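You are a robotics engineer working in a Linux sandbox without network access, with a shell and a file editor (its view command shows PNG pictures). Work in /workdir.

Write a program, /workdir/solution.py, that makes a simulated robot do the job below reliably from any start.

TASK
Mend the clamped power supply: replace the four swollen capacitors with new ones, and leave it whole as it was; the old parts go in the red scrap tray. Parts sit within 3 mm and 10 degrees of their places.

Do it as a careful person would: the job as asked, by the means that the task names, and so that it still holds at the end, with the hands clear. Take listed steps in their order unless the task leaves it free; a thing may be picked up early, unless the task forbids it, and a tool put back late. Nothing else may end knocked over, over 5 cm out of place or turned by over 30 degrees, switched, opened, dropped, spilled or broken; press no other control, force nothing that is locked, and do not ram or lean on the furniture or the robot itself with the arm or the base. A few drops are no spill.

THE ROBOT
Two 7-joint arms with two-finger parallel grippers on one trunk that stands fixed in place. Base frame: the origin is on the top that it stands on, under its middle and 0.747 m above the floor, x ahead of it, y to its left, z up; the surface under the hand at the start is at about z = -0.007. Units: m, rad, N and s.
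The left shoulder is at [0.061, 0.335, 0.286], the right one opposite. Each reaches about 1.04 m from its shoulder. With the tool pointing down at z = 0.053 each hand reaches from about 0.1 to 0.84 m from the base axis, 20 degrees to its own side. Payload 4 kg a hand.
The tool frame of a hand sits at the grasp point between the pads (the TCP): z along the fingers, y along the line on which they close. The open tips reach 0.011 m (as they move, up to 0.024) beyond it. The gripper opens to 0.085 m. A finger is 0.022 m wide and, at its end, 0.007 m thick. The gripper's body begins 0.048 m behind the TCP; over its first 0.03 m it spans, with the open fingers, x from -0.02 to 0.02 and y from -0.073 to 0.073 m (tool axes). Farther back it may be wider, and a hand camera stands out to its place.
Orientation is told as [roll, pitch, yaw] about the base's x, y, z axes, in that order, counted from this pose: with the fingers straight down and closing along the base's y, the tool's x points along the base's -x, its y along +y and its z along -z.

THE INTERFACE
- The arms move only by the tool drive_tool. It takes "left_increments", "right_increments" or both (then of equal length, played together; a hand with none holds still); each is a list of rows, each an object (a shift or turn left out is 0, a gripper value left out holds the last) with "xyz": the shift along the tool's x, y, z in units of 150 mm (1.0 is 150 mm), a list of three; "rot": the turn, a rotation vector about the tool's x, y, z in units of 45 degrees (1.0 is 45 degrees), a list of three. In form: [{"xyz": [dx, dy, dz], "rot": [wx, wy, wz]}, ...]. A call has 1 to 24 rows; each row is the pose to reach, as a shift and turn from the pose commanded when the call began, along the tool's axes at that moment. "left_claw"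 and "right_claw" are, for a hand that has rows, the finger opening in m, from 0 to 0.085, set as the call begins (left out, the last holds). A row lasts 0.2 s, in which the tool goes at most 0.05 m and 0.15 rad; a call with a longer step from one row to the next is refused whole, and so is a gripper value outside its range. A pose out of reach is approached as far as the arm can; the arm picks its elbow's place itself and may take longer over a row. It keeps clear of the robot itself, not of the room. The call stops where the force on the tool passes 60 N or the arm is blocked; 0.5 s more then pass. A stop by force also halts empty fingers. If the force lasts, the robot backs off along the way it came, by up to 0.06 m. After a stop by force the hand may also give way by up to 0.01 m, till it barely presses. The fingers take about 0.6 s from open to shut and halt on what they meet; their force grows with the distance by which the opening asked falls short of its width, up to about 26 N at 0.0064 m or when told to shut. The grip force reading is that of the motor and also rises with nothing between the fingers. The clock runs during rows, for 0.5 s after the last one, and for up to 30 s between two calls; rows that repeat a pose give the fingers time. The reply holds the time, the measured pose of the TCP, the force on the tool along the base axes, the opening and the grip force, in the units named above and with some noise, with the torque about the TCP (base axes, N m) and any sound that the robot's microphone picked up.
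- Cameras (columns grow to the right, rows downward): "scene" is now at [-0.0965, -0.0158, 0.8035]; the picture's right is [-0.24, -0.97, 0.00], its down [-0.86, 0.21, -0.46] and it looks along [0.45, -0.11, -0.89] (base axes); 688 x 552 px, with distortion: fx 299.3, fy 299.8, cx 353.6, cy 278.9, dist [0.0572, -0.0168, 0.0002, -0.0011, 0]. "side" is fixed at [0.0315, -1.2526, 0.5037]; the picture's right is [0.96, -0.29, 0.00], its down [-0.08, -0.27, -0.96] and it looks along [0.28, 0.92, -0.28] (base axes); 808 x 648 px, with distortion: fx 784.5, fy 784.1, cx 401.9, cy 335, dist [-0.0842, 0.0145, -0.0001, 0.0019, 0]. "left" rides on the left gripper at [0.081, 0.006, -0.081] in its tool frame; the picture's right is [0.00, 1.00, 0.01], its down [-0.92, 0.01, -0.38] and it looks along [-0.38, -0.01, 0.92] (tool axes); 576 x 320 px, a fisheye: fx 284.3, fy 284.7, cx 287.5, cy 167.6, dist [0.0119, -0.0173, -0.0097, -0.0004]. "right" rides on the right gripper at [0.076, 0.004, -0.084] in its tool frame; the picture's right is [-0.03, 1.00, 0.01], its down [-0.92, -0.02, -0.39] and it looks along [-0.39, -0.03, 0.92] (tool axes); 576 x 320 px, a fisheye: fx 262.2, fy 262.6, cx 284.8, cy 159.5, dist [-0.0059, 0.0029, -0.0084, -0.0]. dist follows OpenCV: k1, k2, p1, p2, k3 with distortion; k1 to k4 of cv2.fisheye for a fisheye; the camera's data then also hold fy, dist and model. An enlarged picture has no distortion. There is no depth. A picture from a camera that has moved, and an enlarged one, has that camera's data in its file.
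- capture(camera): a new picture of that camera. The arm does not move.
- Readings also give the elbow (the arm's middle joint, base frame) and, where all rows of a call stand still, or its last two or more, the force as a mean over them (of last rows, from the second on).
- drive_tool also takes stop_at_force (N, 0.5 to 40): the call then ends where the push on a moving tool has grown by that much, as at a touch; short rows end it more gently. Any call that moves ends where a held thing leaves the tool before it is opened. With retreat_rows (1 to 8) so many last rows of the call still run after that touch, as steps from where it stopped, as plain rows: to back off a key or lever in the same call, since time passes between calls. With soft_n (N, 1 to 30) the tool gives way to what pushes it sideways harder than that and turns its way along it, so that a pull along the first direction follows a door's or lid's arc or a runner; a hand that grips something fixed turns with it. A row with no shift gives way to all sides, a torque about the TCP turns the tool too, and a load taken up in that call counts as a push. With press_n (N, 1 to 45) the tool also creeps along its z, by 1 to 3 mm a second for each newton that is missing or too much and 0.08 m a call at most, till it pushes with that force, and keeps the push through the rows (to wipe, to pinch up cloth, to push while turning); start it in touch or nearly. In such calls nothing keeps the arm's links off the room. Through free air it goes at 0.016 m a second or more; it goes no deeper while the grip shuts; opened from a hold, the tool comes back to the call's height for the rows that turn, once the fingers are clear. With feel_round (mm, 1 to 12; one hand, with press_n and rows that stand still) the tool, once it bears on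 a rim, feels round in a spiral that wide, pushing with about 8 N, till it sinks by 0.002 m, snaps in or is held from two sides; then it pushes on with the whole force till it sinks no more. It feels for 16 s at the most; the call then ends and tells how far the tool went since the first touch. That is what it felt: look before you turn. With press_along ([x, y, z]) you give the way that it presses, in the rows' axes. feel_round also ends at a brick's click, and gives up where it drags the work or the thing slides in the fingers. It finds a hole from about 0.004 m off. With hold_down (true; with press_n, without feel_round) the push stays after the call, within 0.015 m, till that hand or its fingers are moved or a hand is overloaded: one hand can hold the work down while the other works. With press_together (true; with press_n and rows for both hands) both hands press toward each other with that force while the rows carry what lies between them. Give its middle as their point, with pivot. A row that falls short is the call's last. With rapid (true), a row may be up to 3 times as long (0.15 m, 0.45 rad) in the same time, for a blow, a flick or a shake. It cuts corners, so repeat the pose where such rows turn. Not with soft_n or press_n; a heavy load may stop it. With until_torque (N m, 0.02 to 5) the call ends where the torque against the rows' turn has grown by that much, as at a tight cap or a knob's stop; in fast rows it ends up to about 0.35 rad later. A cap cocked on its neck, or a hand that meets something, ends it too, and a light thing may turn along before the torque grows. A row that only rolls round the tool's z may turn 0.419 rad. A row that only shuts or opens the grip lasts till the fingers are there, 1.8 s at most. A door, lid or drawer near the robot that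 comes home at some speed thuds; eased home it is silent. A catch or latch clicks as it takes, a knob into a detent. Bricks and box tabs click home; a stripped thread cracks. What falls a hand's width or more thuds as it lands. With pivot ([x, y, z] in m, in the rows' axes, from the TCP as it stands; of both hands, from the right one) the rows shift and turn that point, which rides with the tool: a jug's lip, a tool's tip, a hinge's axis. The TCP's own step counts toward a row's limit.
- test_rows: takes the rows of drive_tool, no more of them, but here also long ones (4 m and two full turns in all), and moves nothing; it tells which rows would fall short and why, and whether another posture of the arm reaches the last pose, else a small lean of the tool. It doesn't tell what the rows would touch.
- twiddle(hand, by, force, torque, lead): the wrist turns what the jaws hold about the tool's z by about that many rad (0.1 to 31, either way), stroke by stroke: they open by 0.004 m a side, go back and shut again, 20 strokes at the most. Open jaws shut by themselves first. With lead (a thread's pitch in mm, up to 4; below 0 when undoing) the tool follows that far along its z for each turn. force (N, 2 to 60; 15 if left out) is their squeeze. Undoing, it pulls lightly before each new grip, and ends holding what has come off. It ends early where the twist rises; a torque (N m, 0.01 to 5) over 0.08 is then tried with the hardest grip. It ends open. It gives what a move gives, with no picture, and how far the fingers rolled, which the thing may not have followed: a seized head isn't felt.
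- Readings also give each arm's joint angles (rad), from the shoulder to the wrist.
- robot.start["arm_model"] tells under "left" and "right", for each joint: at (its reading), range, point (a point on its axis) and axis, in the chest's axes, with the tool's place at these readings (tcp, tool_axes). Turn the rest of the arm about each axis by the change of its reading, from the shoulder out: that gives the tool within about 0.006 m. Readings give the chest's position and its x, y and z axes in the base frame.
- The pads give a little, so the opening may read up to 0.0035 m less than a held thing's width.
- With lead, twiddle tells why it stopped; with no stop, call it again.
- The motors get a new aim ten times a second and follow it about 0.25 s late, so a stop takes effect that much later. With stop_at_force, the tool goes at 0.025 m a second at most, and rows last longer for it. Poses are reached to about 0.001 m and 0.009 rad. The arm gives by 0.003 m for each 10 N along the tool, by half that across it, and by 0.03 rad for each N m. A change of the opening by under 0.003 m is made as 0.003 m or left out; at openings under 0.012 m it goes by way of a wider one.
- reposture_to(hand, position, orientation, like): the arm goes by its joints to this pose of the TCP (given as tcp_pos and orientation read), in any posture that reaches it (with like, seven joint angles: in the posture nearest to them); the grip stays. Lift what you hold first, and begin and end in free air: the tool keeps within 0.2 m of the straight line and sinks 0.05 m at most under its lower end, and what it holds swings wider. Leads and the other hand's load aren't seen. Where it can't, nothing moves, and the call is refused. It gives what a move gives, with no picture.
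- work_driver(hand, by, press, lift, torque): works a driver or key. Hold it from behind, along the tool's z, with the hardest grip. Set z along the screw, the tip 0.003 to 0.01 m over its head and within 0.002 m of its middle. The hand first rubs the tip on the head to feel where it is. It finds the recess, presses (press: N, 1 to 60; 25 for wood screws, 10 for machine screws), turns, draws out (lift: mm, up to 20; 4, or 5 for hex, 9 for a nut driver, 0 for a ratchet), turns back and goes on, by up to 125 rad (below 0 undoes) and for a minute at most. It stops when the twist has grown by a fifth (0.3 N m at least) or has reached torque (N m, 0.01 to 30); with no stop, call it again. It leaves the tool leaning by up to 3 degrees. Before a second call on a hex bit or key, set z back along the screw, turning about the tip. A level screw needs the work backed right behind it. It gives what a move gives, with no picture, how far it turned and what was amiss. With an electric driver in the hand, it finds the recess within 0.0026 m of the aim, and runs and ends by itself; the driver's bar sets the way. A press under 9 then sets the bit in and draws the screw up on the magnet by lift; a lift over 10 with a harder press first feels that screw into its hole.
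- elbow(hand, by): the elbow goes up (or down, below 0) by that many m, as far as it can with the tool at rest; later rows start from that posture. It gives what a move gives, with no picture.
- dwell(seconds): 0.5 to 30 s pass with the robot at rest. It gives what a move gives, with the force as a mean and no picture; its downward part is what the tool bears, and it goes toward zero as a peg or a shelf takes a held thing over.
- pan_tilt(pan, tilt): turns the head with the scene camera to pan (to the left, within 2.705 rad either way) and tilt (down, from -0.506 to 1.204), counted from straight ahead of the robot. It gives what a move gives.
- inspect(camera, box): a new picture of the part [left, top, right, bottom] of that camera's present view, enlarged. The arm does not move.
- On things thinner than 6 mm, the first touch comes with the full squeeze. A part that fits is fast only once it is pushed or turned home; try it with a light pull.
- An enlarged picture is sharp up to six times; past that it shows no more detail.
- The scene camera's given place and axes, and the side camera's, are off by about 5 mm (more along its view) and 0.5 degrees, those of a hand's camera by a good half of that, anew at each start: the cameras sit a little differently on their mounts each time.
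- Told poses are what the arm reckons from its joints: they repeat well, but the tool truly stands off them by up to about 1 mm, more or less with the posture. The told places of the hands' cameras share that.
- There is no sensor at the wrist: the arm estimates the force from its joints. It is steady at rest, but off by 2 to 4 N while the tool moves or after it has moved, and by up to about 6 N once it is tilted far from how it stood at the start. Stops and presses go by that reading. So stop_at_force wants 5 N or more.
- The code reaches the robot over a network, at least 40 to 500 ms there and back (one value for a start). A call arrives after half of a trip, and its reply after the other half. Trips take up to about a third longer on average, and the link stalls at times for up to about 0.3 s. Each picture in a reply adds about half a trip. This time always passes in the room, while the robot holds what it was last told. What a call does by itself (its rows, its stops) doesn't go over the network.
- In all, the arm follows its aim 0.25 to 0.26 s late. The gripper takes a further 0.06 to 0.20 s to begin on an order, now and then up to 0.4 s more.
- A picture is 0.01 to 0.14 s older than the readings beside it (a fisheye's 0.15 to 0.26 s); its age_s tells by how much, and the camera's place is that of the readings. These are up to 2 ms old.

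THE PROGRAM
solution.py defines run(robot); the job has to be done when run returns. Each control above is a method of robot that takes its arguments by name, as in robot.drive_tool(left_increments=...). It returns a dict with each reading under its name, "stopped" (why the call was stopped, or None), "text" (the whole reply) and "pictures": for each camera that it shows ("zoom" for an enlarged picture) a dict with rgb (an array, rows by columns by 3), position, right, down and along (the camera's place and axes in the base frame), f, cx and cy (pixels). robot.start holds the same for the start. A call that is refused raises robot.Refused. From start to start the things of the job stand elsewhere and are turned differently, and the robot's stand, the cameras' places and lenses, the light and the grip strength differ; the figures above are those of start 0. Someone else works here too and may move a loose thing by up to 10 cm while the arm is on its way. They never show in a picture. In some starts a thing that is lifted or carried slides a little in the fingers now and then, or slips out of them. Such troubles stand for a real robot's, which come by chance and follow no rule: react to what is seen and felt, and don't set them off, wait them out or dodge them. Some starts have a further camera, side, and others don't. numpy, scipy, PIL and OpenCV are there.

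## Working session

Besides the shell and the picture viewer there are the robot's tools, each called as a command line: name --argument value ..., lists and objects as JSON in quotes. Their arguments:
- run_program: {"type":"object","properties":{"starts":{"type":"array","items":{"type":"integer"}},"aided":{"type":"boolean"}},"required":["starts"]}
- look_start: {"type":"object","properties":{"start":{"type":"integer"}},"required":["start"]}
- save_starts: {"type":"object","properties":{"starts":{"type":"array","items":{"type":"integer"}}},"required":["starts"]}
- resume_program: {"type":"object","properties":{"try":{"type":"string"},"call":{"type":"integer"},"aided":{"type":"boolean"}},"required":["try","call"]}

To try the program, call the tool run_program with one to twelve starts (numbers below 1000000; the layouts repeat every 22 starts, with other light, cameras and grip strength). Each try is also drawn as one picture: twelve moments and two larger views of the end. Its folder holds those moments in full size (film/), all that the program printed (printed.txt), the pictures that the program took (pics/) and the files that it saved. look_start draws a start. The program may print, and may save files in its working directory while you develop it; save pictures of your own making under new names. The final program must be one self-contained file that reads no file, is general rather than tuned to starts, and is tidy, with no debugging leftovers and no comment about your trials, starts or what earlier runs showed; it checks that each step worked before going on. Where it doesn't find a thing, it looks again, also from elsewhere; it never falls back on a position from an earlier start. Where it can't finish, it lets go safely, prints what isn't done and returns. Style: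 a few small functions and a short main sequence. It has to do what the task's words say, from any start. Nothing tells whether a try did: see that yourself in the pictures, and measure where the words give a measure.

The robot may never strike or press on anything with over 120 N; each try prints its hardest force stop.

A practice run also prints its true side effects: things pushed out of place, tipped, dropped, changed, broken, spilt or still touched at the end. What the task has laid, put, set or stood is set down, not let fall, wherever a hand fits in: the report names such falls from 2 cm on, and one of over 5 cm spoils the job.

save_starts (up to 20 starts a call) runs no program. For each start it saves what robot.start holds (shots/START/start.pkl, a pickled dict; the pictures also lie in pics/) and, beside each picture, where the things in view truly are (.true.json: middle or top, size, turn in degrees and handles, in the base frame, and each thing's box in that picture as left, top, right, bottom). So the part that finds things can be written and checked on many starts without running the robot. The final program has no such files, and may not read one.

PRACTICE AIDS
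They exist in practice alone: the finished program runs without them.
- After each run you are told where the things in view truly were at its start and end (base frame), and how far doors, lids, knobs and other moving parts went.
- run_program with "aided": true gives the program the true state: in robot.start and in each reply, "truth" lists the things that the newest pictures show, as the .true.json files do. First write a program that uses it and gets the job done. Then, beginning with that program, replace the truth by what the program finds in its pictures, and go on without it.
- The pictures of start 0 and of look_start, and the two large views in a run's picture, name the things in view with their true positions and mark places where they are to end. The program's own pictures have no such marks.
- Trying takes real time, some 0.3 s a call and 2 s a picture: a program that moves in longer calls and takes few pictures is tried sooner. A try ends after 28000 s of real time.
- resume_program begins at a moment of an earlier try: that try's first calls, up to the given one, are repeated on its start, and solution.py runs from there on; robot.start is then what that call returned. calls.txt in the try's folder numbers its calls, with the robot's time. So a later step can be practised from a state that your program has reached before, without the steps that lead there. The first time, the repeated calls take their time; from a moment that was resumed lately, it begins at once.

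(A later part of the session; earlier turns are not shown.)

View /workdir/v/a.png

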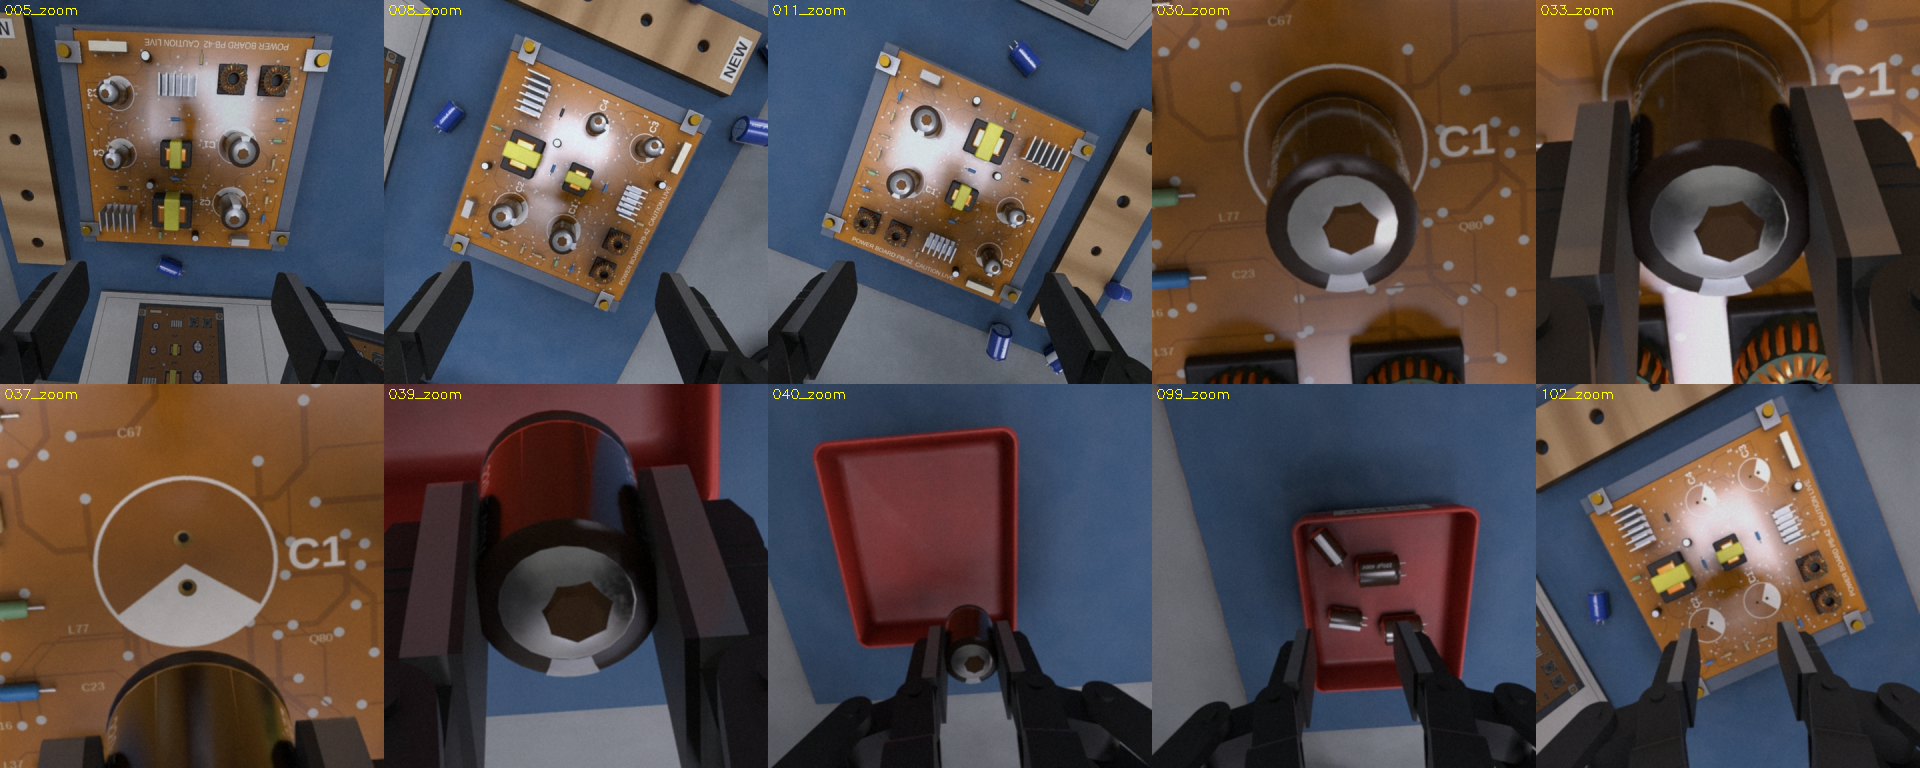

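```bash
cd /workdir; cat > ba.py <<'E'
import pickle,cv2,numpy as np,itertools,sys
from scipy.spatial.transform import Rotation as Rot
from scipy.optimize import least_squares
def axes(c): return np.column_stack([c['right'],c['down'],c['along']])
def pj(c,P,C=None,A=None):
    X=(P-(c['position'] if C is None else C))@(axes(c) if A is None else A)
    return X[...,:2]/X[...,2:]*c['f']+[c['cx'],c['cy']]
def ortho(c,P,C=None,A=None):
    uv=pj(c,P,C,A).astype(np.float32); return cv2.remap(c['rgb'],uv[...,0],uv[...,1],cv2.INTER_CUBIC)
def hit(c,uv,z,C,A):
    d=np.c_[(uv-[c['cx'],c['cy']])/c['f'],np.ones(len(uv))]@A.T
    return C+d*((z-C[2])/d[:,2:])
def pose(s,m,e):
    c=s['pic']; Q=Rot.from_rotvec(s['R']@m[3:]+e[3:]).as_matrix()
    return c['position']+s['R']@m[:3]+e[:3],Q@axes(c)
if __name__=='__main__':
  for n in map(int,sys.argv[1:]):
    d=pickle.load(open(f'data/cal{n}.pkl','rb')); T=d['truth']
    psu=[t for t in T if t['name'].startswith('clam')][0]; z0=[t for t in T if t['name'].startswith('swo')][0]['foot_top_z'][0]+.007
    S=[s for s in d['shots'] if s['tag'] in('board','bare')]
    g=(np.arange(760)-380)*.0003; X,Y=np.meshgrid(g,-g); P=np.stack([X+psu['centre'][0],Y+psu['centre'][1],X*0+z0],-1)
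    sift=cv2.SIFT_create(contrastThreshold=.02); F=[]
    for s in S:
        k,de=sift.detectAndCompute(ortho(s['pic'],P)[...,2].copy(),None); xy=np.array([q.pt for q in k])
        W=np.c_[(xy[:,0]-380)*.0003+psu['centre'][0],-(xy[:,1]-380)*.0003+psu['centre'][1],np.full(len(xy),z0)]
        F.append((W,de,np.array([q.size for q in k])))
    M=[]
    for i,j in itertools.combinations(range(len(S)),2):
        D=np.linalg.norm(F[i][0][:,None,:2]-F[j][0][None,:,:2],axis=2)
        mask=((D<.016)&(F[i][2][:,None]<8)).astype(np.uint8)
        mm=[m[0] for m in cv2.BFMatcher().knnMatch(F[i][1],F[j][1],2,mask) if len(m)==2 and m[0].distance<.7*m[1].distance]
        a=F[i][0][[m.queryIdx for m in mm]]; b=F[j][0][[m.trainIdx for m in mm]]
        H,inl=cv2.findHomography(a[:,:2]*1000,b[:,:2]*1000,cv2.RANSAC,.2); inl=inl[:,0]>0
        if inl.sum()>20: M.append((i,j,pj(S[i]['pic'],a[inl][::2]),pj(S[j]['pic'],b[inl][::2])))
    def unpack(x): return [pose(s,x[:6] if s['hand']=='left' else x[6:12],x[13+6*k:19+6*k]) for k,s in enumerate(S)]
    def res(x):
        ps=unpack(x); r=[(hit(S[i]['pic'],a,x[12],*ps[i])-hit(S[j]['pic'],b,x[12],*ps[j]))[:,:2].ravel()/.0001 for i,j,a,b in M]
        return np.concatenate(r+[x[:12]/np.tile([.003]*3+[.005]*3,2),x[13:]/np.tile([.0004]*3+[.001]*3,len(S))])
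    x0=np.zeros(13+6*len(S)); x0[12]=z0
    o=least_squares(res,x0,x_scale=.001); x=o.x; np.set_printoptions(precision=1,suppress=True,linewidth=150)
    print(n,len(M),'rms mm',round(np.sqrt(np.mean(o.fun[:-len(x)]**2))*.1,3),'L',x[:6]*1e3,'R',x[6:12]*1e3,'dz',round((x[12]-z0)*1e3,1),'view',x[13:].reshape(-1,6).std(0)*1e3)
    for s,ps in zip(S,unpack(x)): s['pose']=ps
    d['mount']={'left':x[:6],'right':x[6:12]}; d['z']=x[12]
    pickle.dump(d,open(f'data/cal{n}.pkl','wb'))
E
OMP_NUM_THREADS=1 python3 ba.py 100 101 102 103 104 105 106 107
```

```text
100 55 rms mm 0.017 L [-33.6  -3.   40.3   3.3   0.3   0.4] R [-31.3  -0.1  37.6  -3.   -3.8   4.2] dz 137.7 view [1.7 0.9 2.  0.3 0.5 0.4]
101 55 rms mm 0.025 L [-29.6   0.8  33.2   3.7  -0.4   4.1] R [-29.8  -2.   33.5  -1.6  -1.3  -0.3] dz 115.2 view [1.5 0.8 1.7 0.3 0.4 0.2]
102 55 rms mm 0.017 L [-37.3   0.7  40.3  -0.5   2.3  -1.8] R [-31.4  -1.9  39.    1.3   2.8  -1.9] dz 134.2 view [1.8 0.9 1.9 0.7 0.7 0.6]
103 54 rms mm 0.03 L [-25.6   1.9  31.2  -4.3  -1.5   0.2] R [-27.7  -2.3  30.1  -0.1  -1.   -1.2] dz 111.0 view [1.4 0.7 1.6 0.4 0.5 0.3]
104 49 rms mm 0.033 L [-25.1   0.4  27.3   4.8   2.3  -2.1] R [-24.2  -1.1  30.8   0.8   0.5  -0.8] dz 102.8 view [1.3 0.7 1.5 0.5 0.6 0.3]
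105 53 rms mm 0.029 L [-24.2  -3.3  29.   -5.5   2.9   1.9] R [-29.7  -0.7  29.3   2.6  -1.9   2.5] dz 112.0 view [1.4 0.7 1.6 1.2 0.9 1.4]
106 38 rms mm 0.035 L [-21.8   2.4  26.2  -1.   -9.1   3.3] R [-26.9   2.3  28.   -1.4   3.   -3. ] dz 100.2 view [1.2 0.6 1.4 0.4 0.5 0.4]
107 55 rms mm 0.017 L [-31.6   4.7  38.7  -4.4   2.8   6.3] R [-32.5   1.4  38.6   2.2   2.8  -3.5] dz 140.0 view [1.6 0.9 2.1 0.5 0.5 0.4]
```

```bash
cd /workdir; python3 - <<'E'
s=open('ba.py').read()
s=s.replace("(hit(S[i]['pic'],a,x[12],*ps[i])-hit(S[j]['pic'],b,x[12],*ps[j]))[:,:2].ravel()/.0001","(pj(S[j]['pic'],hit(S[i]['pic'],a,x[12],*ps[i]),*ps[j])-b).ravel()/.4").replace("*.1,3)","*.4,3)").replace('rms mm','rms px')
open('ba.py','w').write(s)
E
OMP_NUM_THREADS=1 python3 ba.py 100 101 102 103 104 105 106 107
```

```text
100 55 rms px 0.121 L [-0.5 -1.2 -0.5  3.1  0.3  1. ] R [-0.5 -3.  -1.2 -3.1 -3.9  4.8] dz 2.0 view [0.1 0.1 0.1 0.4 0.3 0.4]
101 55 rms px 0.109 L [-1.8 -1.9  0.7  3.5 -0.3  4.6] R [-1.9 -0.5 -1.2 -1.8 -1.2  0.2] dz -2.9 view [0.1 0.1 0.2 0.3 0.3 0.2]
102 55 rms px 0.117 L [ 0.  -0.3  2.5 -0.5  2.3 -2.3] R [ 2.8  0.5  0.1  1.4  2.8 -2.3] dz -3.0 view [0.2 0.5 0.2 0.9 1.  0.7]
103 54 rms px 0.135 L [-0.3  1.5 -2.4 -4.3 -1.5  0.5] R [-1.  -2.2  3.5 -0.2 -1.1 -0.9] dz -2.2 view [0.2 0.3 0.2 0.5 0.3 0.3]
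104 49 rms px 0.135 L [ 0.4  1.  -3.5  4.7  2.4 -2. ] R [-2.  -2.7  3.6  1.   0.6 -0.7] dz 1.2 view [0.1 0.2 0.2 0.6 0.3 0.3]
105 53 rms px 0.117 L [-2.1 -1.3  2.5 -5.6  2.9  1.8] R [-0.1 -1.6 -2.8  2.6 -1.9  2.4] dz 8.6 view [0.2 0.5 0.2 1.3 0.8 1.4]
106 38 rms px 0.124 L [ 3.2  2.3 -0.6 -0.9 -9.   3. ] R [-2.5 -1.9  2.7 -1.3  2.9 -3.4] dz -0.0 view [0.1 0.2 0.1 0.4 0.2 0.4]
107 55 rms px 0.123 L [ 0.2 -0.6 -1.9 -4.5  2.8  7. ] R [-0.7 -3.9  0.9  2.2  2.8 -2.8] dz -2.7 view [0.1 0.2 0.2 0.7 0.5 0.5]
```

```bash
cd /workdir; cat > geo1.py <<'E'
from ba import *
d=pickle.load(open('data/cal106.pkl','rb')); T=d['truth']; g=lambda n:[t for t in T if t['name'].startswith(n)][0]
psu=g('clam'); s=g('blue')['size'][0]/.75; a=np.radians(psu['yaw']); Rz=Rot.from_euler('z',a).as_matrix()
k=5; u=(np.arange(250*k)/k-125); X,Y=np.meshgrid(u,-u)
P=np.stack([X,Y,X*0],-1)*.001*s@Rz.T+[*psu['centre'][:2],d['z']]
S=[x for x in d['shots'] if x['tag']=='bare']
im=np.min([ortho(x['pic'],P,*x['pose']) for x in S[:1]],0).astype(np.uint8)[...,::-1].copy()
ov=im.copy()
for v in range(-120,121,20):
    cv2.line(ov,((v+125)*k,0),((v+125)*k,2000),(255,255,0),1); cv2.line(ov,(0,(125-v)*k),(2000,(125-v)*k),(255,255,0),1)
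im=cv2.addWeighted(im,.6,ov,.4,0)
for v in range(-120,121,20):
    cv2.putText(im,str(v),((v+125)*k+2,12),0,.45,(0,255,255),1); cv2.putText(im,str(v),(2,(125-v)*k-2),0,.45,(0,255,255),1)
print(s,(S[0]['pose'][0]-[*psu['centre'][:2],d['z']])@Rz/s)
cv2.imwrite('v/a.png',im)
E
python3 geo1.py
```

```text
0.9533333333333333 [0.01689532 0.02936032 0.24610307]
```

View /workdir/v/a.png

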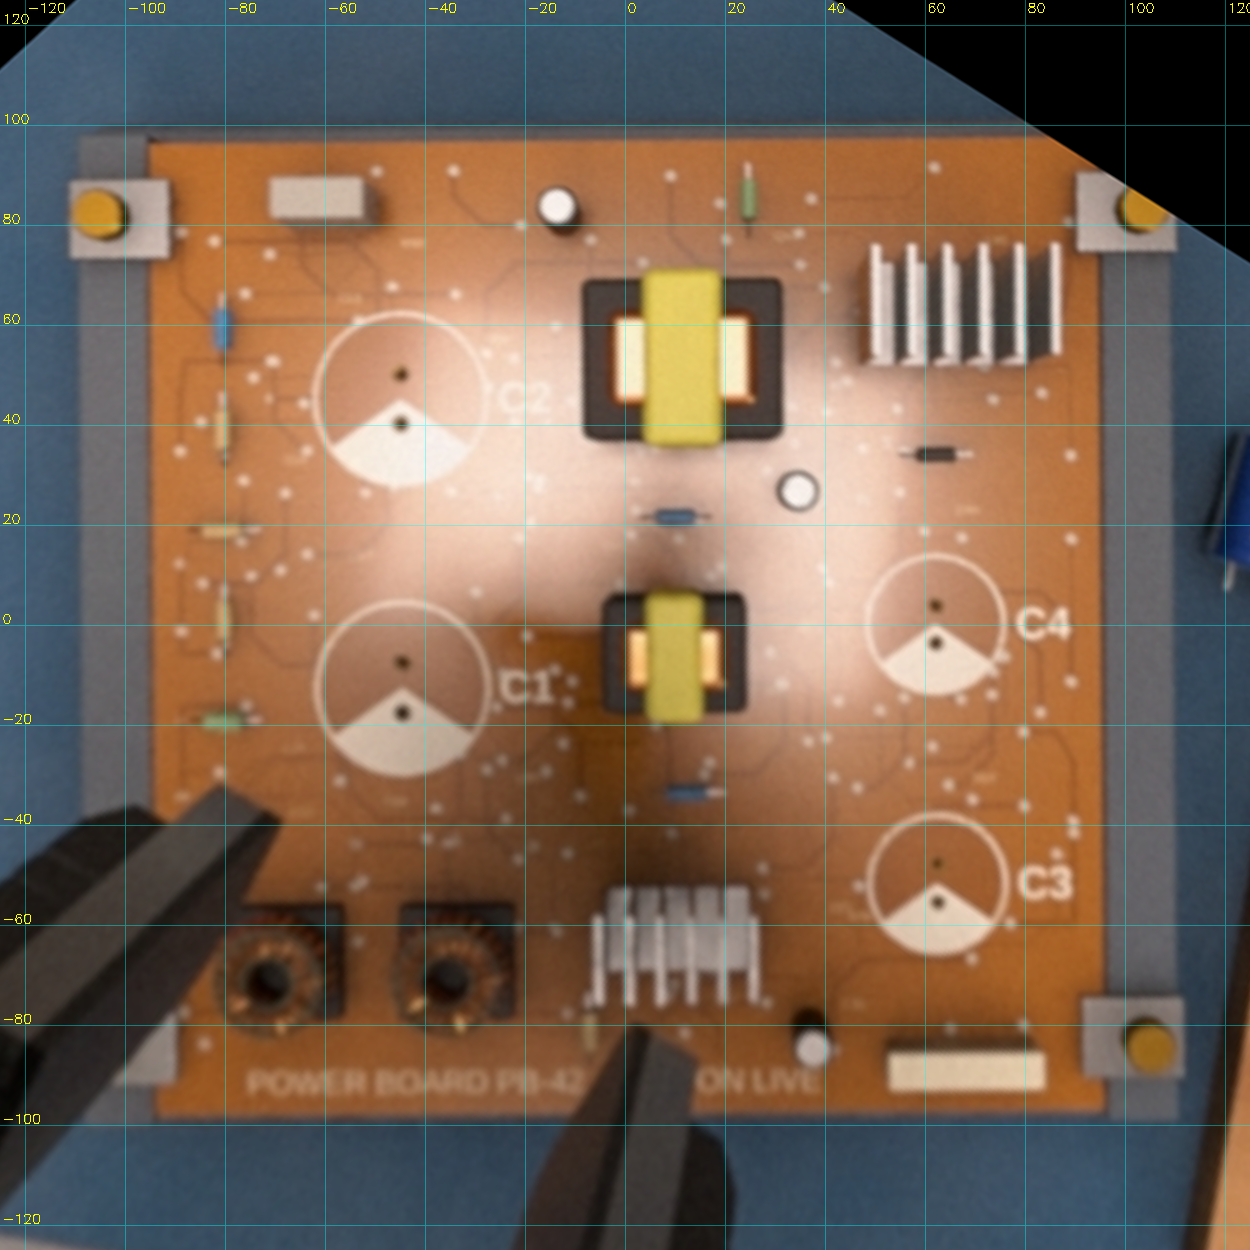

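```bash
cd /workdir && ls && cat lib0.py && cat ba.py && cat mont.py stats.py
```

```text
ba.py
data
geo1.py
lib0.py
mont.py
pics
runs
shots
solution.py
start0
stats.py
tt.py
v
import numpy as np, cv2, pickle
from scipy.spatial.transform import Rotation as Rot
R0=np.diag([-1.,1,-1])
class Arm:
    def __init__(s,robot,name):
        s.r=robot; s.n=name; s.last=robot.start
    @property
    def p(s): return np.array(s.last[s.n+'_tcp_pos'])
    @property
    def R(s): return Rot.from_euler('xyz',s.last[s.n+'_orientation']).as_matrix()@R0
    def rows(s,p,R,step=0.04,turn=0.13,hold=0):
        d=s.R.T@(np.array(p)-s.p); w=Rot.from_matrix(s.R.T@R).as_rotvec()
        n=int(max(1,np.ceil(np.linalg.norm(d)/step),np.ceil(np.linalg.norm(w)/turn)))
        return [{'xyz':list(d*min(1,k/n)/.15),'rot':list(w*min(1,k/n)/(np.pi/4))} for k in range(1,n+1+hold)]
    def go(s,p,R=None,claw=None,step=0.04,hold=0,**kw):
        R=s.R if R is None else R
        while True:
            rows=s.rows(p,R,step,hold=hold)
            a={s.n+'_increments':rows[:24]}
            if claw is not None: a[s.n+'_claw']=claw
            s.last=s.r.drive_tool(**a,**kw)
            if len(rows)<=24 or s.last['stopped']: return s.last
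def down(yaw=0,pitch=0,roll=0):
    return Rot.from_euler('xyz',[roll,pitch,yaw],degrees=True).as_matrix()@R0
def proj(c,P):
    d=np.atleast_2d(P)-c['position']
    X=np.stack([d@c['right'],d@c['down'],d@c['along']],1)
    K=np.array([[c['f'],0,c['cx']],[0,c.get('fy',c['f']),c['cy']],[0,0,1]])
    if c.get('model')=='fisheye':
        return cv2.fisheye.projectPoints(X[None],np.zeros(3),np.zeros(3),K,np.array(c['dist']))[0][0]
    return cv2.projectPoints(X,np.zeros(3),np.zeros(3),K,np.array(c.get('dist',np.zeros(5)),float))[0][:,0]
def zoom(robot,name,c,P,half):
    u,v=proj(c,np.array(P))[0]
    h,w=c['rgb'].shape[:2]
    box=[max(0,int(u-half)),max(0,int(v-half)),min(w,int(u+half)),min(h,int(v+half))]
    return robot.inspect(camera=name,box=box)
def show(tag,a):
    r=a.last;n=a.n
    extra={k:v for k,v in r.items() if not k.startswith(('left','right','chest','head','stopped in')) and k not in('text','truth','pictures','time')}
    print(tag,r['time'],r[n+'_tcp_pos'],r[n+'_orientation'],r[n+'_wrist_force'],r[n+'_grip_width'],r[n+'_grip_force'],extra)
def frame(x,z):
    x=np.array(x,float);z=np.array(z,float);z/=np.linalg.norm(z);x=x-z*(x@z);x/=np.linalg.norm(x)
    return np.column_stack([x,np.cross(z,x),z])
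def fk(m,q,chest):
    R=np.eye(3);t=np.array(chest,float);pts=[]
    for a,p,ax,v in zip(m['at'],m['point'],m['axis'],q):
        pts.append(R@p+t)
        Q=Rot.from_rotvec(np.array(ax)*(v-a)).as_matrix()
        t=t+R@(np.array(p)-Q@p);R=R@Q
    return R@m['tcp']+t,R@np.array(m['tool_axes']).T,pts
def togo(a,q):
    p,R,_=fk(a.r.start['arm_model'][a.n],q,a.r.start['chest position'])
    a.last=a.r.reposture_to(hand=a.n,position=list(p),orientation=list(Rot.from_matrix(R@R0).as_euler('xyz')),like=list(q))
    return p
def ik(a,p,R,q3=0.):
    m=a.r.start['arm_model'][a.n]; ch=a.r.start['chest position']; sh=np.array(m['point'][0])
    sg=-m['axis'][0][2]
    q=np.array([-sg*np.arctan2(p[1]-sh[1],p[0]-sh[0]),.5,q3,1.7,0,1.,0])
    for it in range(60):
        p1,R1,_=fk(m,q,ch); e=np.r_[p-p1,Rot.from_matrix(R@R1.T).as_rotvec()*.3]
        if np.linalg.norm(e)<1e-4: break
        J=np.zeros((6,7))
        for j in (0,1,3,4,5,6):
            dq=q.copy();dq[j]+=1e-4;p2,R2,_=fk(m,dq,ch);J[:,j]=np.r_[p2-p1,Rot.from_matrix(R2@R1.T).as_rotvec()*.3]/1e-4
        d=J.T@np.linalg.solve(J@J.T+1e-4*np.eye(6),e); q+=d*min(1,.5/np.abs(d).max())
    q[6]=(q[6]+np.pi)%(2*np.pi)-np.pi
    return q
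def repo(a,p,R):
    q=ik(a,np.array(p),R); q[6]=np.clip(q[6],-3,3)
    a.last=a.r.reposture_to(hand=a.n,position=list(map(float,p)),orientation=list(Rot.from_matrix(R@R0).as_euler('xyz')),like=list(q))
def cam(a):
    c=dict(a.r.start['pictures'][a.n]); s=a.r.start
    Rs=Rot.from_euler('xyz',s[a.n+'_orientation']).as_matrix()@R0; Q=a.R@Rs.T
    c['position']=a.p+Q@(c['position']-s[a.n+'_tcp_pos'])
    for k in('right','down','along'): c[k]=Q@c[k]
    return c
import pickle,cv2,numpy as np,itertools,sys
from scipy.spatial.transform import Rotation as Rot
from scipy.optimize import least_squares
def axes(c): return np.column_stack([c['right'],c['down'],c['along']])
def pj(c,P,C=None,A=None):
    X=(P-(c['position'] if C is None else C))@(axes(c) if A is None else A)
    return X[...,:2]/X[...,2:]*c['f']+[c['cx'],c['cy']]
def ortho(c,P,C=None,A=None):
    uv=pj(c,P,C,A).astype(np.float32); return cv2.remap(c['rgb'],uv[...,0],uv[...,1],cv2.INTER_CUBIC)
def hit(c,uv,z,C,A):
    d=np.c_[(uv-[c['cx'],c['cy']])/c['f'],np.ones(len(uv))]@A.T
    return C+d*((z-C[2])/d[:,2:])
def pose(s,m,e):
    c=s['pic']; Q=Rot.from_rotvec(s['R']@m[3:]+e[3:]).as_matrix()
    return c['position']+s['R']@m[:3]+e[:3],Q@axes(c)
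if __name__=='__main__':
  for n in map(int,sys.argv[1:]):
    d=pickle.load(open(f'data/cal{n}.pkl','rb')); T=d['truth']
    psu=[t for t in T if t['name'].startswith('clam')][0]; z0=[t for t in T if t['name'].startswith('swo')][0]['foot_top_z'][0]+.007
    S=[s for s in d['shots'] if s['tag'] in('board','bare')]
    g=(np.arange(760)-380)*.0003; X,Y=np.meshgrid(g,-g); P=np.stack([X+psu['centre'][0],Y+psu['centre'][1],X*0+z0],-1)
    sift=cv2.SIFT_create(contrastThreshold=.02); F=[]
    for s in S:
        k,de=sift.detectAndCompute(ortho(s['pic'],P)[...,2].copy(),None); xy=np.array([q.pt for q in k])
        W=np.c_[(xy[:,0]-380)*.0003+psu['centre'][0],-(xy[:,1]-380)*.0003+psu['centre'][1],np.full(len(xy),z0)]
        F.append((W,de,np.array([q.size for q in k])))
    M=[]
    for i,j in itertools.combinations(range(len(S)),2):
        D=np.linalg.norm(F[i][0][:,None,:2]-F[j][0][None,:,:2],axis=2)
        mask=((D<.016)&(F[i][2][:,None]<8)).astype(np.uint8)
        mm=[m[0] for m in cv2.BFMatcher().knnMatch(F[i][1],F[j][1],2,mask) if len(m)==2 and m[0].distance<.7*m[1].distance]
        a=F[i][0][[m.queryIdx for m in mm]]; b=F[j][0][[m.trainIdx for m in mm]]
        H,inl=cv2.findHomography(a[:,:2]*1000,b[:,:2]*1000,cv2.RANSAC,.2); inl=inl[:,0]>0
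        if inl.sum()>20: M.append((i,j,pj(S[i]['pic'],a[inl][::2]),pj(S[j]['pic'],b[inl][::2])))
    def unpack(x): return [pose(s,x[:6] if s['hand']=='left' else x[6:12],x[13+6*k:19+6*k]) for k,s in enumerate(S)]
    def res(x):
        ps=unpack(x); r=[(pj(S[j]['pic'],hit(S[i]['pic'],a,x[12],*ps[i]),*ps[j])-b).ravel()/.4 for i,j,a,b in M]
        return np.concatenate(r+[x[:12]/np.tile([.003]*3+[.005]*3,2),x[13:]/np.tile([.0004]*3+[.001]*3,len(S))])
    x0=np.zeros(13+6*len(S)); x0[12]=z0
    o=least_squares(res,x0,x_scale=.001); x=o.x; np.set_printoptions(precision=1,suppress=True,linewidth=150)
    print(n,len(M),'rms px',round(np.sqrt(np.mean(o.fun[:-len(x)]**2))*.4,3),'L',x[:6]*1e3,'R',x[6:12]*1e3,'dz',round((x[12]-z0)*1e3,1),'view',x[13:].reshape(-1,6).std(0)*1e3)
    for s,ps in zip(S,unpack(x)): s['pose']=ps
    d['mount']={'left':x[:6],'right':x[6:12]}; d['z']=x[12]
    pickle.dump(d,open(f'data/cal{n}.pkl','wb'))
import sys,cv2,numpy as np
out=sys.argv[1]; cols=int(sys.argv[2]); size=int(sys.argv[3]); fs=sys.argv[4:]
ims=[]
for f in fs:
    im=cv2.imread(f); s=size/max(im.shape[:2]); im=cv2.resize(im,None,fx=s,fy=s,interpolation=cv2.INTER_AREA if s<1 else cv2.INTER_CUBIC)
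    cv2.putText(im,f.split('/')[-1][:-4] if len(set(x.split('/')[1] for x in fs))==1 else f.split('/')[1]+' '+f.split('/')[-1][:-4],(4,14),0,.45,(0,255,255),1)
    ims.append(im)
H=max(i.shape[0] for i in ims); W=max(i.shape[1] for i in ims)
ims=[cv2.copyMakeBorder(i,0,H-i.shape[0],0,W-i.shape[1],0) for i in ims]
while len(ims)%cols: ims.append(ims[0]*0)
cv2.imwrite(out,np.vstack([np.hstack(ims[i:i+cols]) for i in range(0,len(ims),cols)]))
import json,glob,pickle,sys,os,numpy as np,cv2
def truth(i):
    seen={}
    for f in glob.glob(f'shots/{i}/pics/*.true.json'):
        for t in json.load(open(f))['things']:
            if 'centre' in t: seen[(t['name'],tuple(t['centre']))]=t
    return list(seen.values())
if __name__=='__main__':
  im=np.full((900,1100,3),255,np.uint8)
  px=lambda p:(int(500-p[1]*1000),int(880-p[0]*1000))
  for i in sorted(map(int,os.listdir('shots'))):
    T=truth(i); g=lambda n:[t for t in T if t['name'].startswith(n)]
    if not g('clamped'): print(i,'none'); continue
    b=g('clamped')[0]; a=np.radians(b['yaw']); Rm=np.array([[np.cos(a),np.sin(a)],[-np.sin(a),np.cos(a)]])
    s=g('blue')[0]['size'][0]/.72
    seats=sorted([tuple(np.round(Rm@(np.array(t['centre'])-b['centre'])[:2]/s*1000).astype(int).tolist()) for t in g('swollen')])
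    print(i,i%22,round(s,3),b['centre'],b['yaw'],g('blue')[0]['yaw'],seats if i<4 else '',{t['yaw']-b['yaw'] for t in g('swollen')},[t['tilt'] for t in g('new')],[t['centre'][:2] for t in g('red')])
    for t in g('new'): cv2.circle(im,px(t['centre']),5,(255,0,0),-1)
    for t in g('red'): cv2.circle(im,px(t['centre']),5,(0,0,255),-1)
    cv2.circle(im,px(b['centre']),5,(0,160,255),-1)
    for t in g('capacitor l'): cv2.circle(im,px(t['centre']),5,(0,0,0),-1)
  for y in(-.33,.33): cv2.circle(im,px([.06,y]),50,0,2); cv2.circle(im,px([.06,y]),250,0,1)
  cv2.imwrite('v/a.png',cv2.resize(im,None,fx=.7,fy=.7,interpolation=cv2.INTER_AREA))
```

View /workdir/start0/pics/000_scene.png

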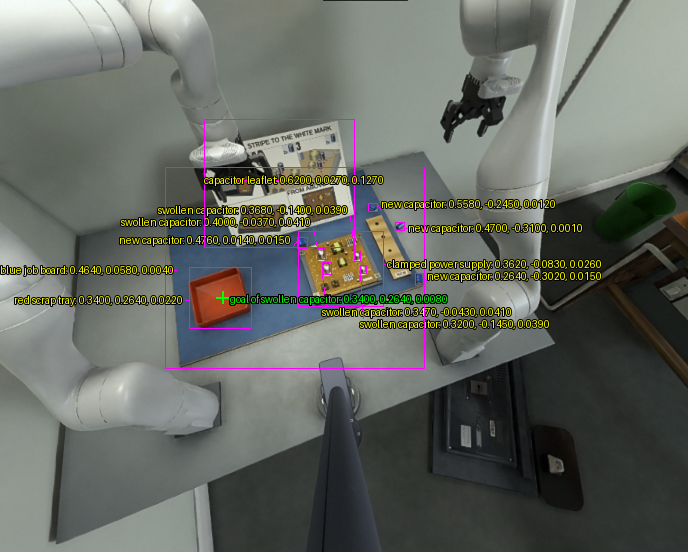

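```bash
cd /workdir && tail -n +75 solution.py | head -80; ls runs | tail -15; python -c "
import pickle,cv2,numpy as np
d=pickle.load(open('data/survey4.pkl','rb'))
print(d.keys()); 
for t in d['truth']: print(t)
print({k:(v if k!='rgb' else v.shape) for k,v in d['tiles'][0].items()})
ims=[t['rgb'] for t in d['tiles']]
im=np.vstack([np.hstack(ims[2:]),np.hstack(ims[:2])])
cv2.imwrite('v/a.png',cv2.resize(im,None,fx=.7,fy=.7,interpolation=cv2.INTER_AREA)[...,::-1])
"
```

```text
    c['position']=a.p+Q@(c['position']-s[a.n+'_tcp_pos'])
    for k in('right','down','along'): c[k]=Q@c[k]
    return c
def run(robot):
    L=Arm(robot,'left'); R=Arm(robot,'right'); T=robot.start['truth']; g=lambda n:[t for t in T if t['name'].startswith(n)]
    PARK=[0,-.2,0,.8,0,1.5,0]; out=[]
    def shot(a,tag,P=None,half=50,box=None):
        r=zoom(robot,a.n,cam(a),P,half) if box is None else robot.inspect(camera=a.n,box=box)
        out.append(dict(tag=tag,hand=a.n,p=a.p,R=a.R,w=a.last[a.n+'_grip_width'],pic=r['pictures']['zoom']))
    psu=np.array(g('clamp')[0]['centre']); yaw=g('clamp')[0]['yaw']
    tray=np.array([t for t in g('red') if 'top' in t][0]['top'])
    togo(L,PARK)
    for a in (R,L):
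        for y in (0,90,180,270):
            D=down(y+(20 if a is R else -20),12)
            if y==0: D=down(0,0)
            repo(a,psu+[0,0,.14]-D[:,0]*[.03,.03,0],D); show('view',a)
            shot(a,'board',box=[128,0,448,320])
        if a is R:
            try:
                repo(a,np.array(g('capacitor l')[0]['centre'])+[0,0,.0],down(180)) if False else None
            except robot.Refused as e: print(e)
            togo(R,PARK)
    for k,t in enumerate(g('swollen')):
        P=np.array(t['centre']); P[2]=t['foot_top_z'][1]+.003; D=down(yaw+90+180)
        repo(L,P+[0,0,.06],D); shot(L,'old',np.array(t['centre']),50)
        L.go(P,D,claw=.038,step=.015); L.go(P,D,claw=0,hold=1); show('grip',L)
        shot(L,'held0',P-[0,0,.018],55)
        L.go(P+[0,0,.012],D,step=.003); show('pull',L)
        L.go(P+[0,0,.06],D); show('up',L)
        shot(L,'seat',np.r_[P[:2],t['foot_top_z'][0]+.007],50)
        Q=tray+[(k%2-.5)*.05,(k//2-.5)*.05,0]
        L.go(Q+[0,0,.12],D); show('tray',L); shot(L,'held1',L.p-[0,0,.018],55); shot(L,'tray',box=[128,0,448,320])
        L.go(Q+[0,0,.06],D); L.go(Q+[0,0,.03],D,step=.004,stop_at_force=6); show('down',L)
        L.go(L.p,D,claw=.038,hold=1);show('open',L); L.go(Q+[0,0,.12],D); show('left',L)
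    shot(L,'tray',box=[128,0,448,320])
    for y in (90,180,270):
        D=down(y-20,12)
        repo(L,psu+[0,0,.14]-D[:,0]*[.03,.03,0],D); shot(L,'bare',box=[128,0,448,320])
    pickle.dump(dict(shots=out,truth=T,start={k:v for k,v in robot.start.items()}),open('d.pkl','wb'))
    print('\n'*3)
008_start15
008_start16
008_start17
008_start18
008_start19
008_start20
008_start43
009_start100
009_start101
009_start102
009_start103
009_start104
009_start105
009_start106
009_start107
dict_keys(['scene', 'truth', 'tiles', 'caps', 'psu'])
{'name': 'new capacitor', 'centre': [0.431, -0.139, 0.018], 'size': [0.025, 0.025, 0.038], 'yaw': -22.0, 'tilt': 90, 'foot_top_z': [0.006, 0.03]}
{'name': 'new capacitor', 'centre': [0.152, -0.184, 0.018], 'size': [0.025, 0.025, 0.038], 'yaw': 175.0, 'tilt': 90, 'foot_top_z': [0.006, 0.03]}
{'name': 'new capacitor', 'centre': [0.353, -0.418, 0.002], 'size': [0.018, 0.018, 0.034], 'yaw': -104.0, 'tilt': 90, 'foot_top_z': [-0.01, 0.015]}
{'name': 'new capacitor', 'centre': [0.253, -0.027, 0.015], 'size': [0.018, 0.018, 0.034], 'yaw': 43.0, 'tilt': 90, 'foot_top_z': [0.006, 0.023]}
{'name': 'swollen capacitor', 'centre': [0.28, -0.118, 0.046], 'size': [0.025, 0.025, 0.041], 'yaw': -94.0, 'tilt': 0, 'foot_top_z': [0.025, 0.066]}
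{'name': 'swollen capacitor', 'centre': [0.337, -0.122, 0.046], 'size': [0.025, 0.025, 0.041], 'yaw': -94.0, 'tilt': 0, 'foot_top_z': [0.025, 0.066]}
{'name': 'swollen capacitor', 'centre': [0.233, -0.221, 0.043], 'size': [0.018, 0.018, 0.036], 'yaw': -94.0, 'tilt': 0, 'foot_top_z': [0.025, 0.061]}
{'name': 'swollen capacitor', 'centre': [0.284, -0.224, 0.043], 'size': [0.018, 0.018, 0.036], 'yaw': -94.0, 'tilt': 0, 'foot_top_z': [0.025, 0.061]}
{'name': 'red scrap tray', 'top': [0.341, 0.174, 0.01], 'size': [0.117, 0.139], 'yaw': 95.0}
{'name': 'capacitor leaflet', 'centre': [0.58, -0.096, 0.133], 'size': [0.405, 0.186, 0.256], 'yaw': -94.0, 'tilt': 0, 'foot_top_z': [0.006, 0.261]}
{'name': 'blue job board', 'centre': [0.422, -0.034, 0.006], 'size': [0.742, 0.544, 0.024], 'yaw': -94.0, 'tilt': 0, 'foot_top_z': [-0.006, 0.017]}
{'name': 'red scrap tray', 'centre': [0.341, 0.174, 0.024], 'size': [0.123, 0.144, 0.036], 'yaw': 95.0, 'tilt': 0, 'foot_top_z': [0.006, 0.042]}
{'name': 'clamped power supply', 'centre': [0.288, -0.163, 0.029], 'size': [0.222, 0.208, 0.047], 'yaw': -94.0, 'tilt': 0, 'foot_top_z': [0.006, 0.053]}
{'position': array([-0.0921, -0.0068,  0.8061]), 'right': array([-0.0983, -0.9952,  0.    ]), 'down': array([-0.8632,  0.0853, -0.4977]), 'along': array([ 0.4952, -0.0489, -0.8674]), 'f': 1152.2, 'cx': 596.0, 'cy': 115.3, 'age_s': 0.033, 'rgb': (548, 688, 3)}
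```

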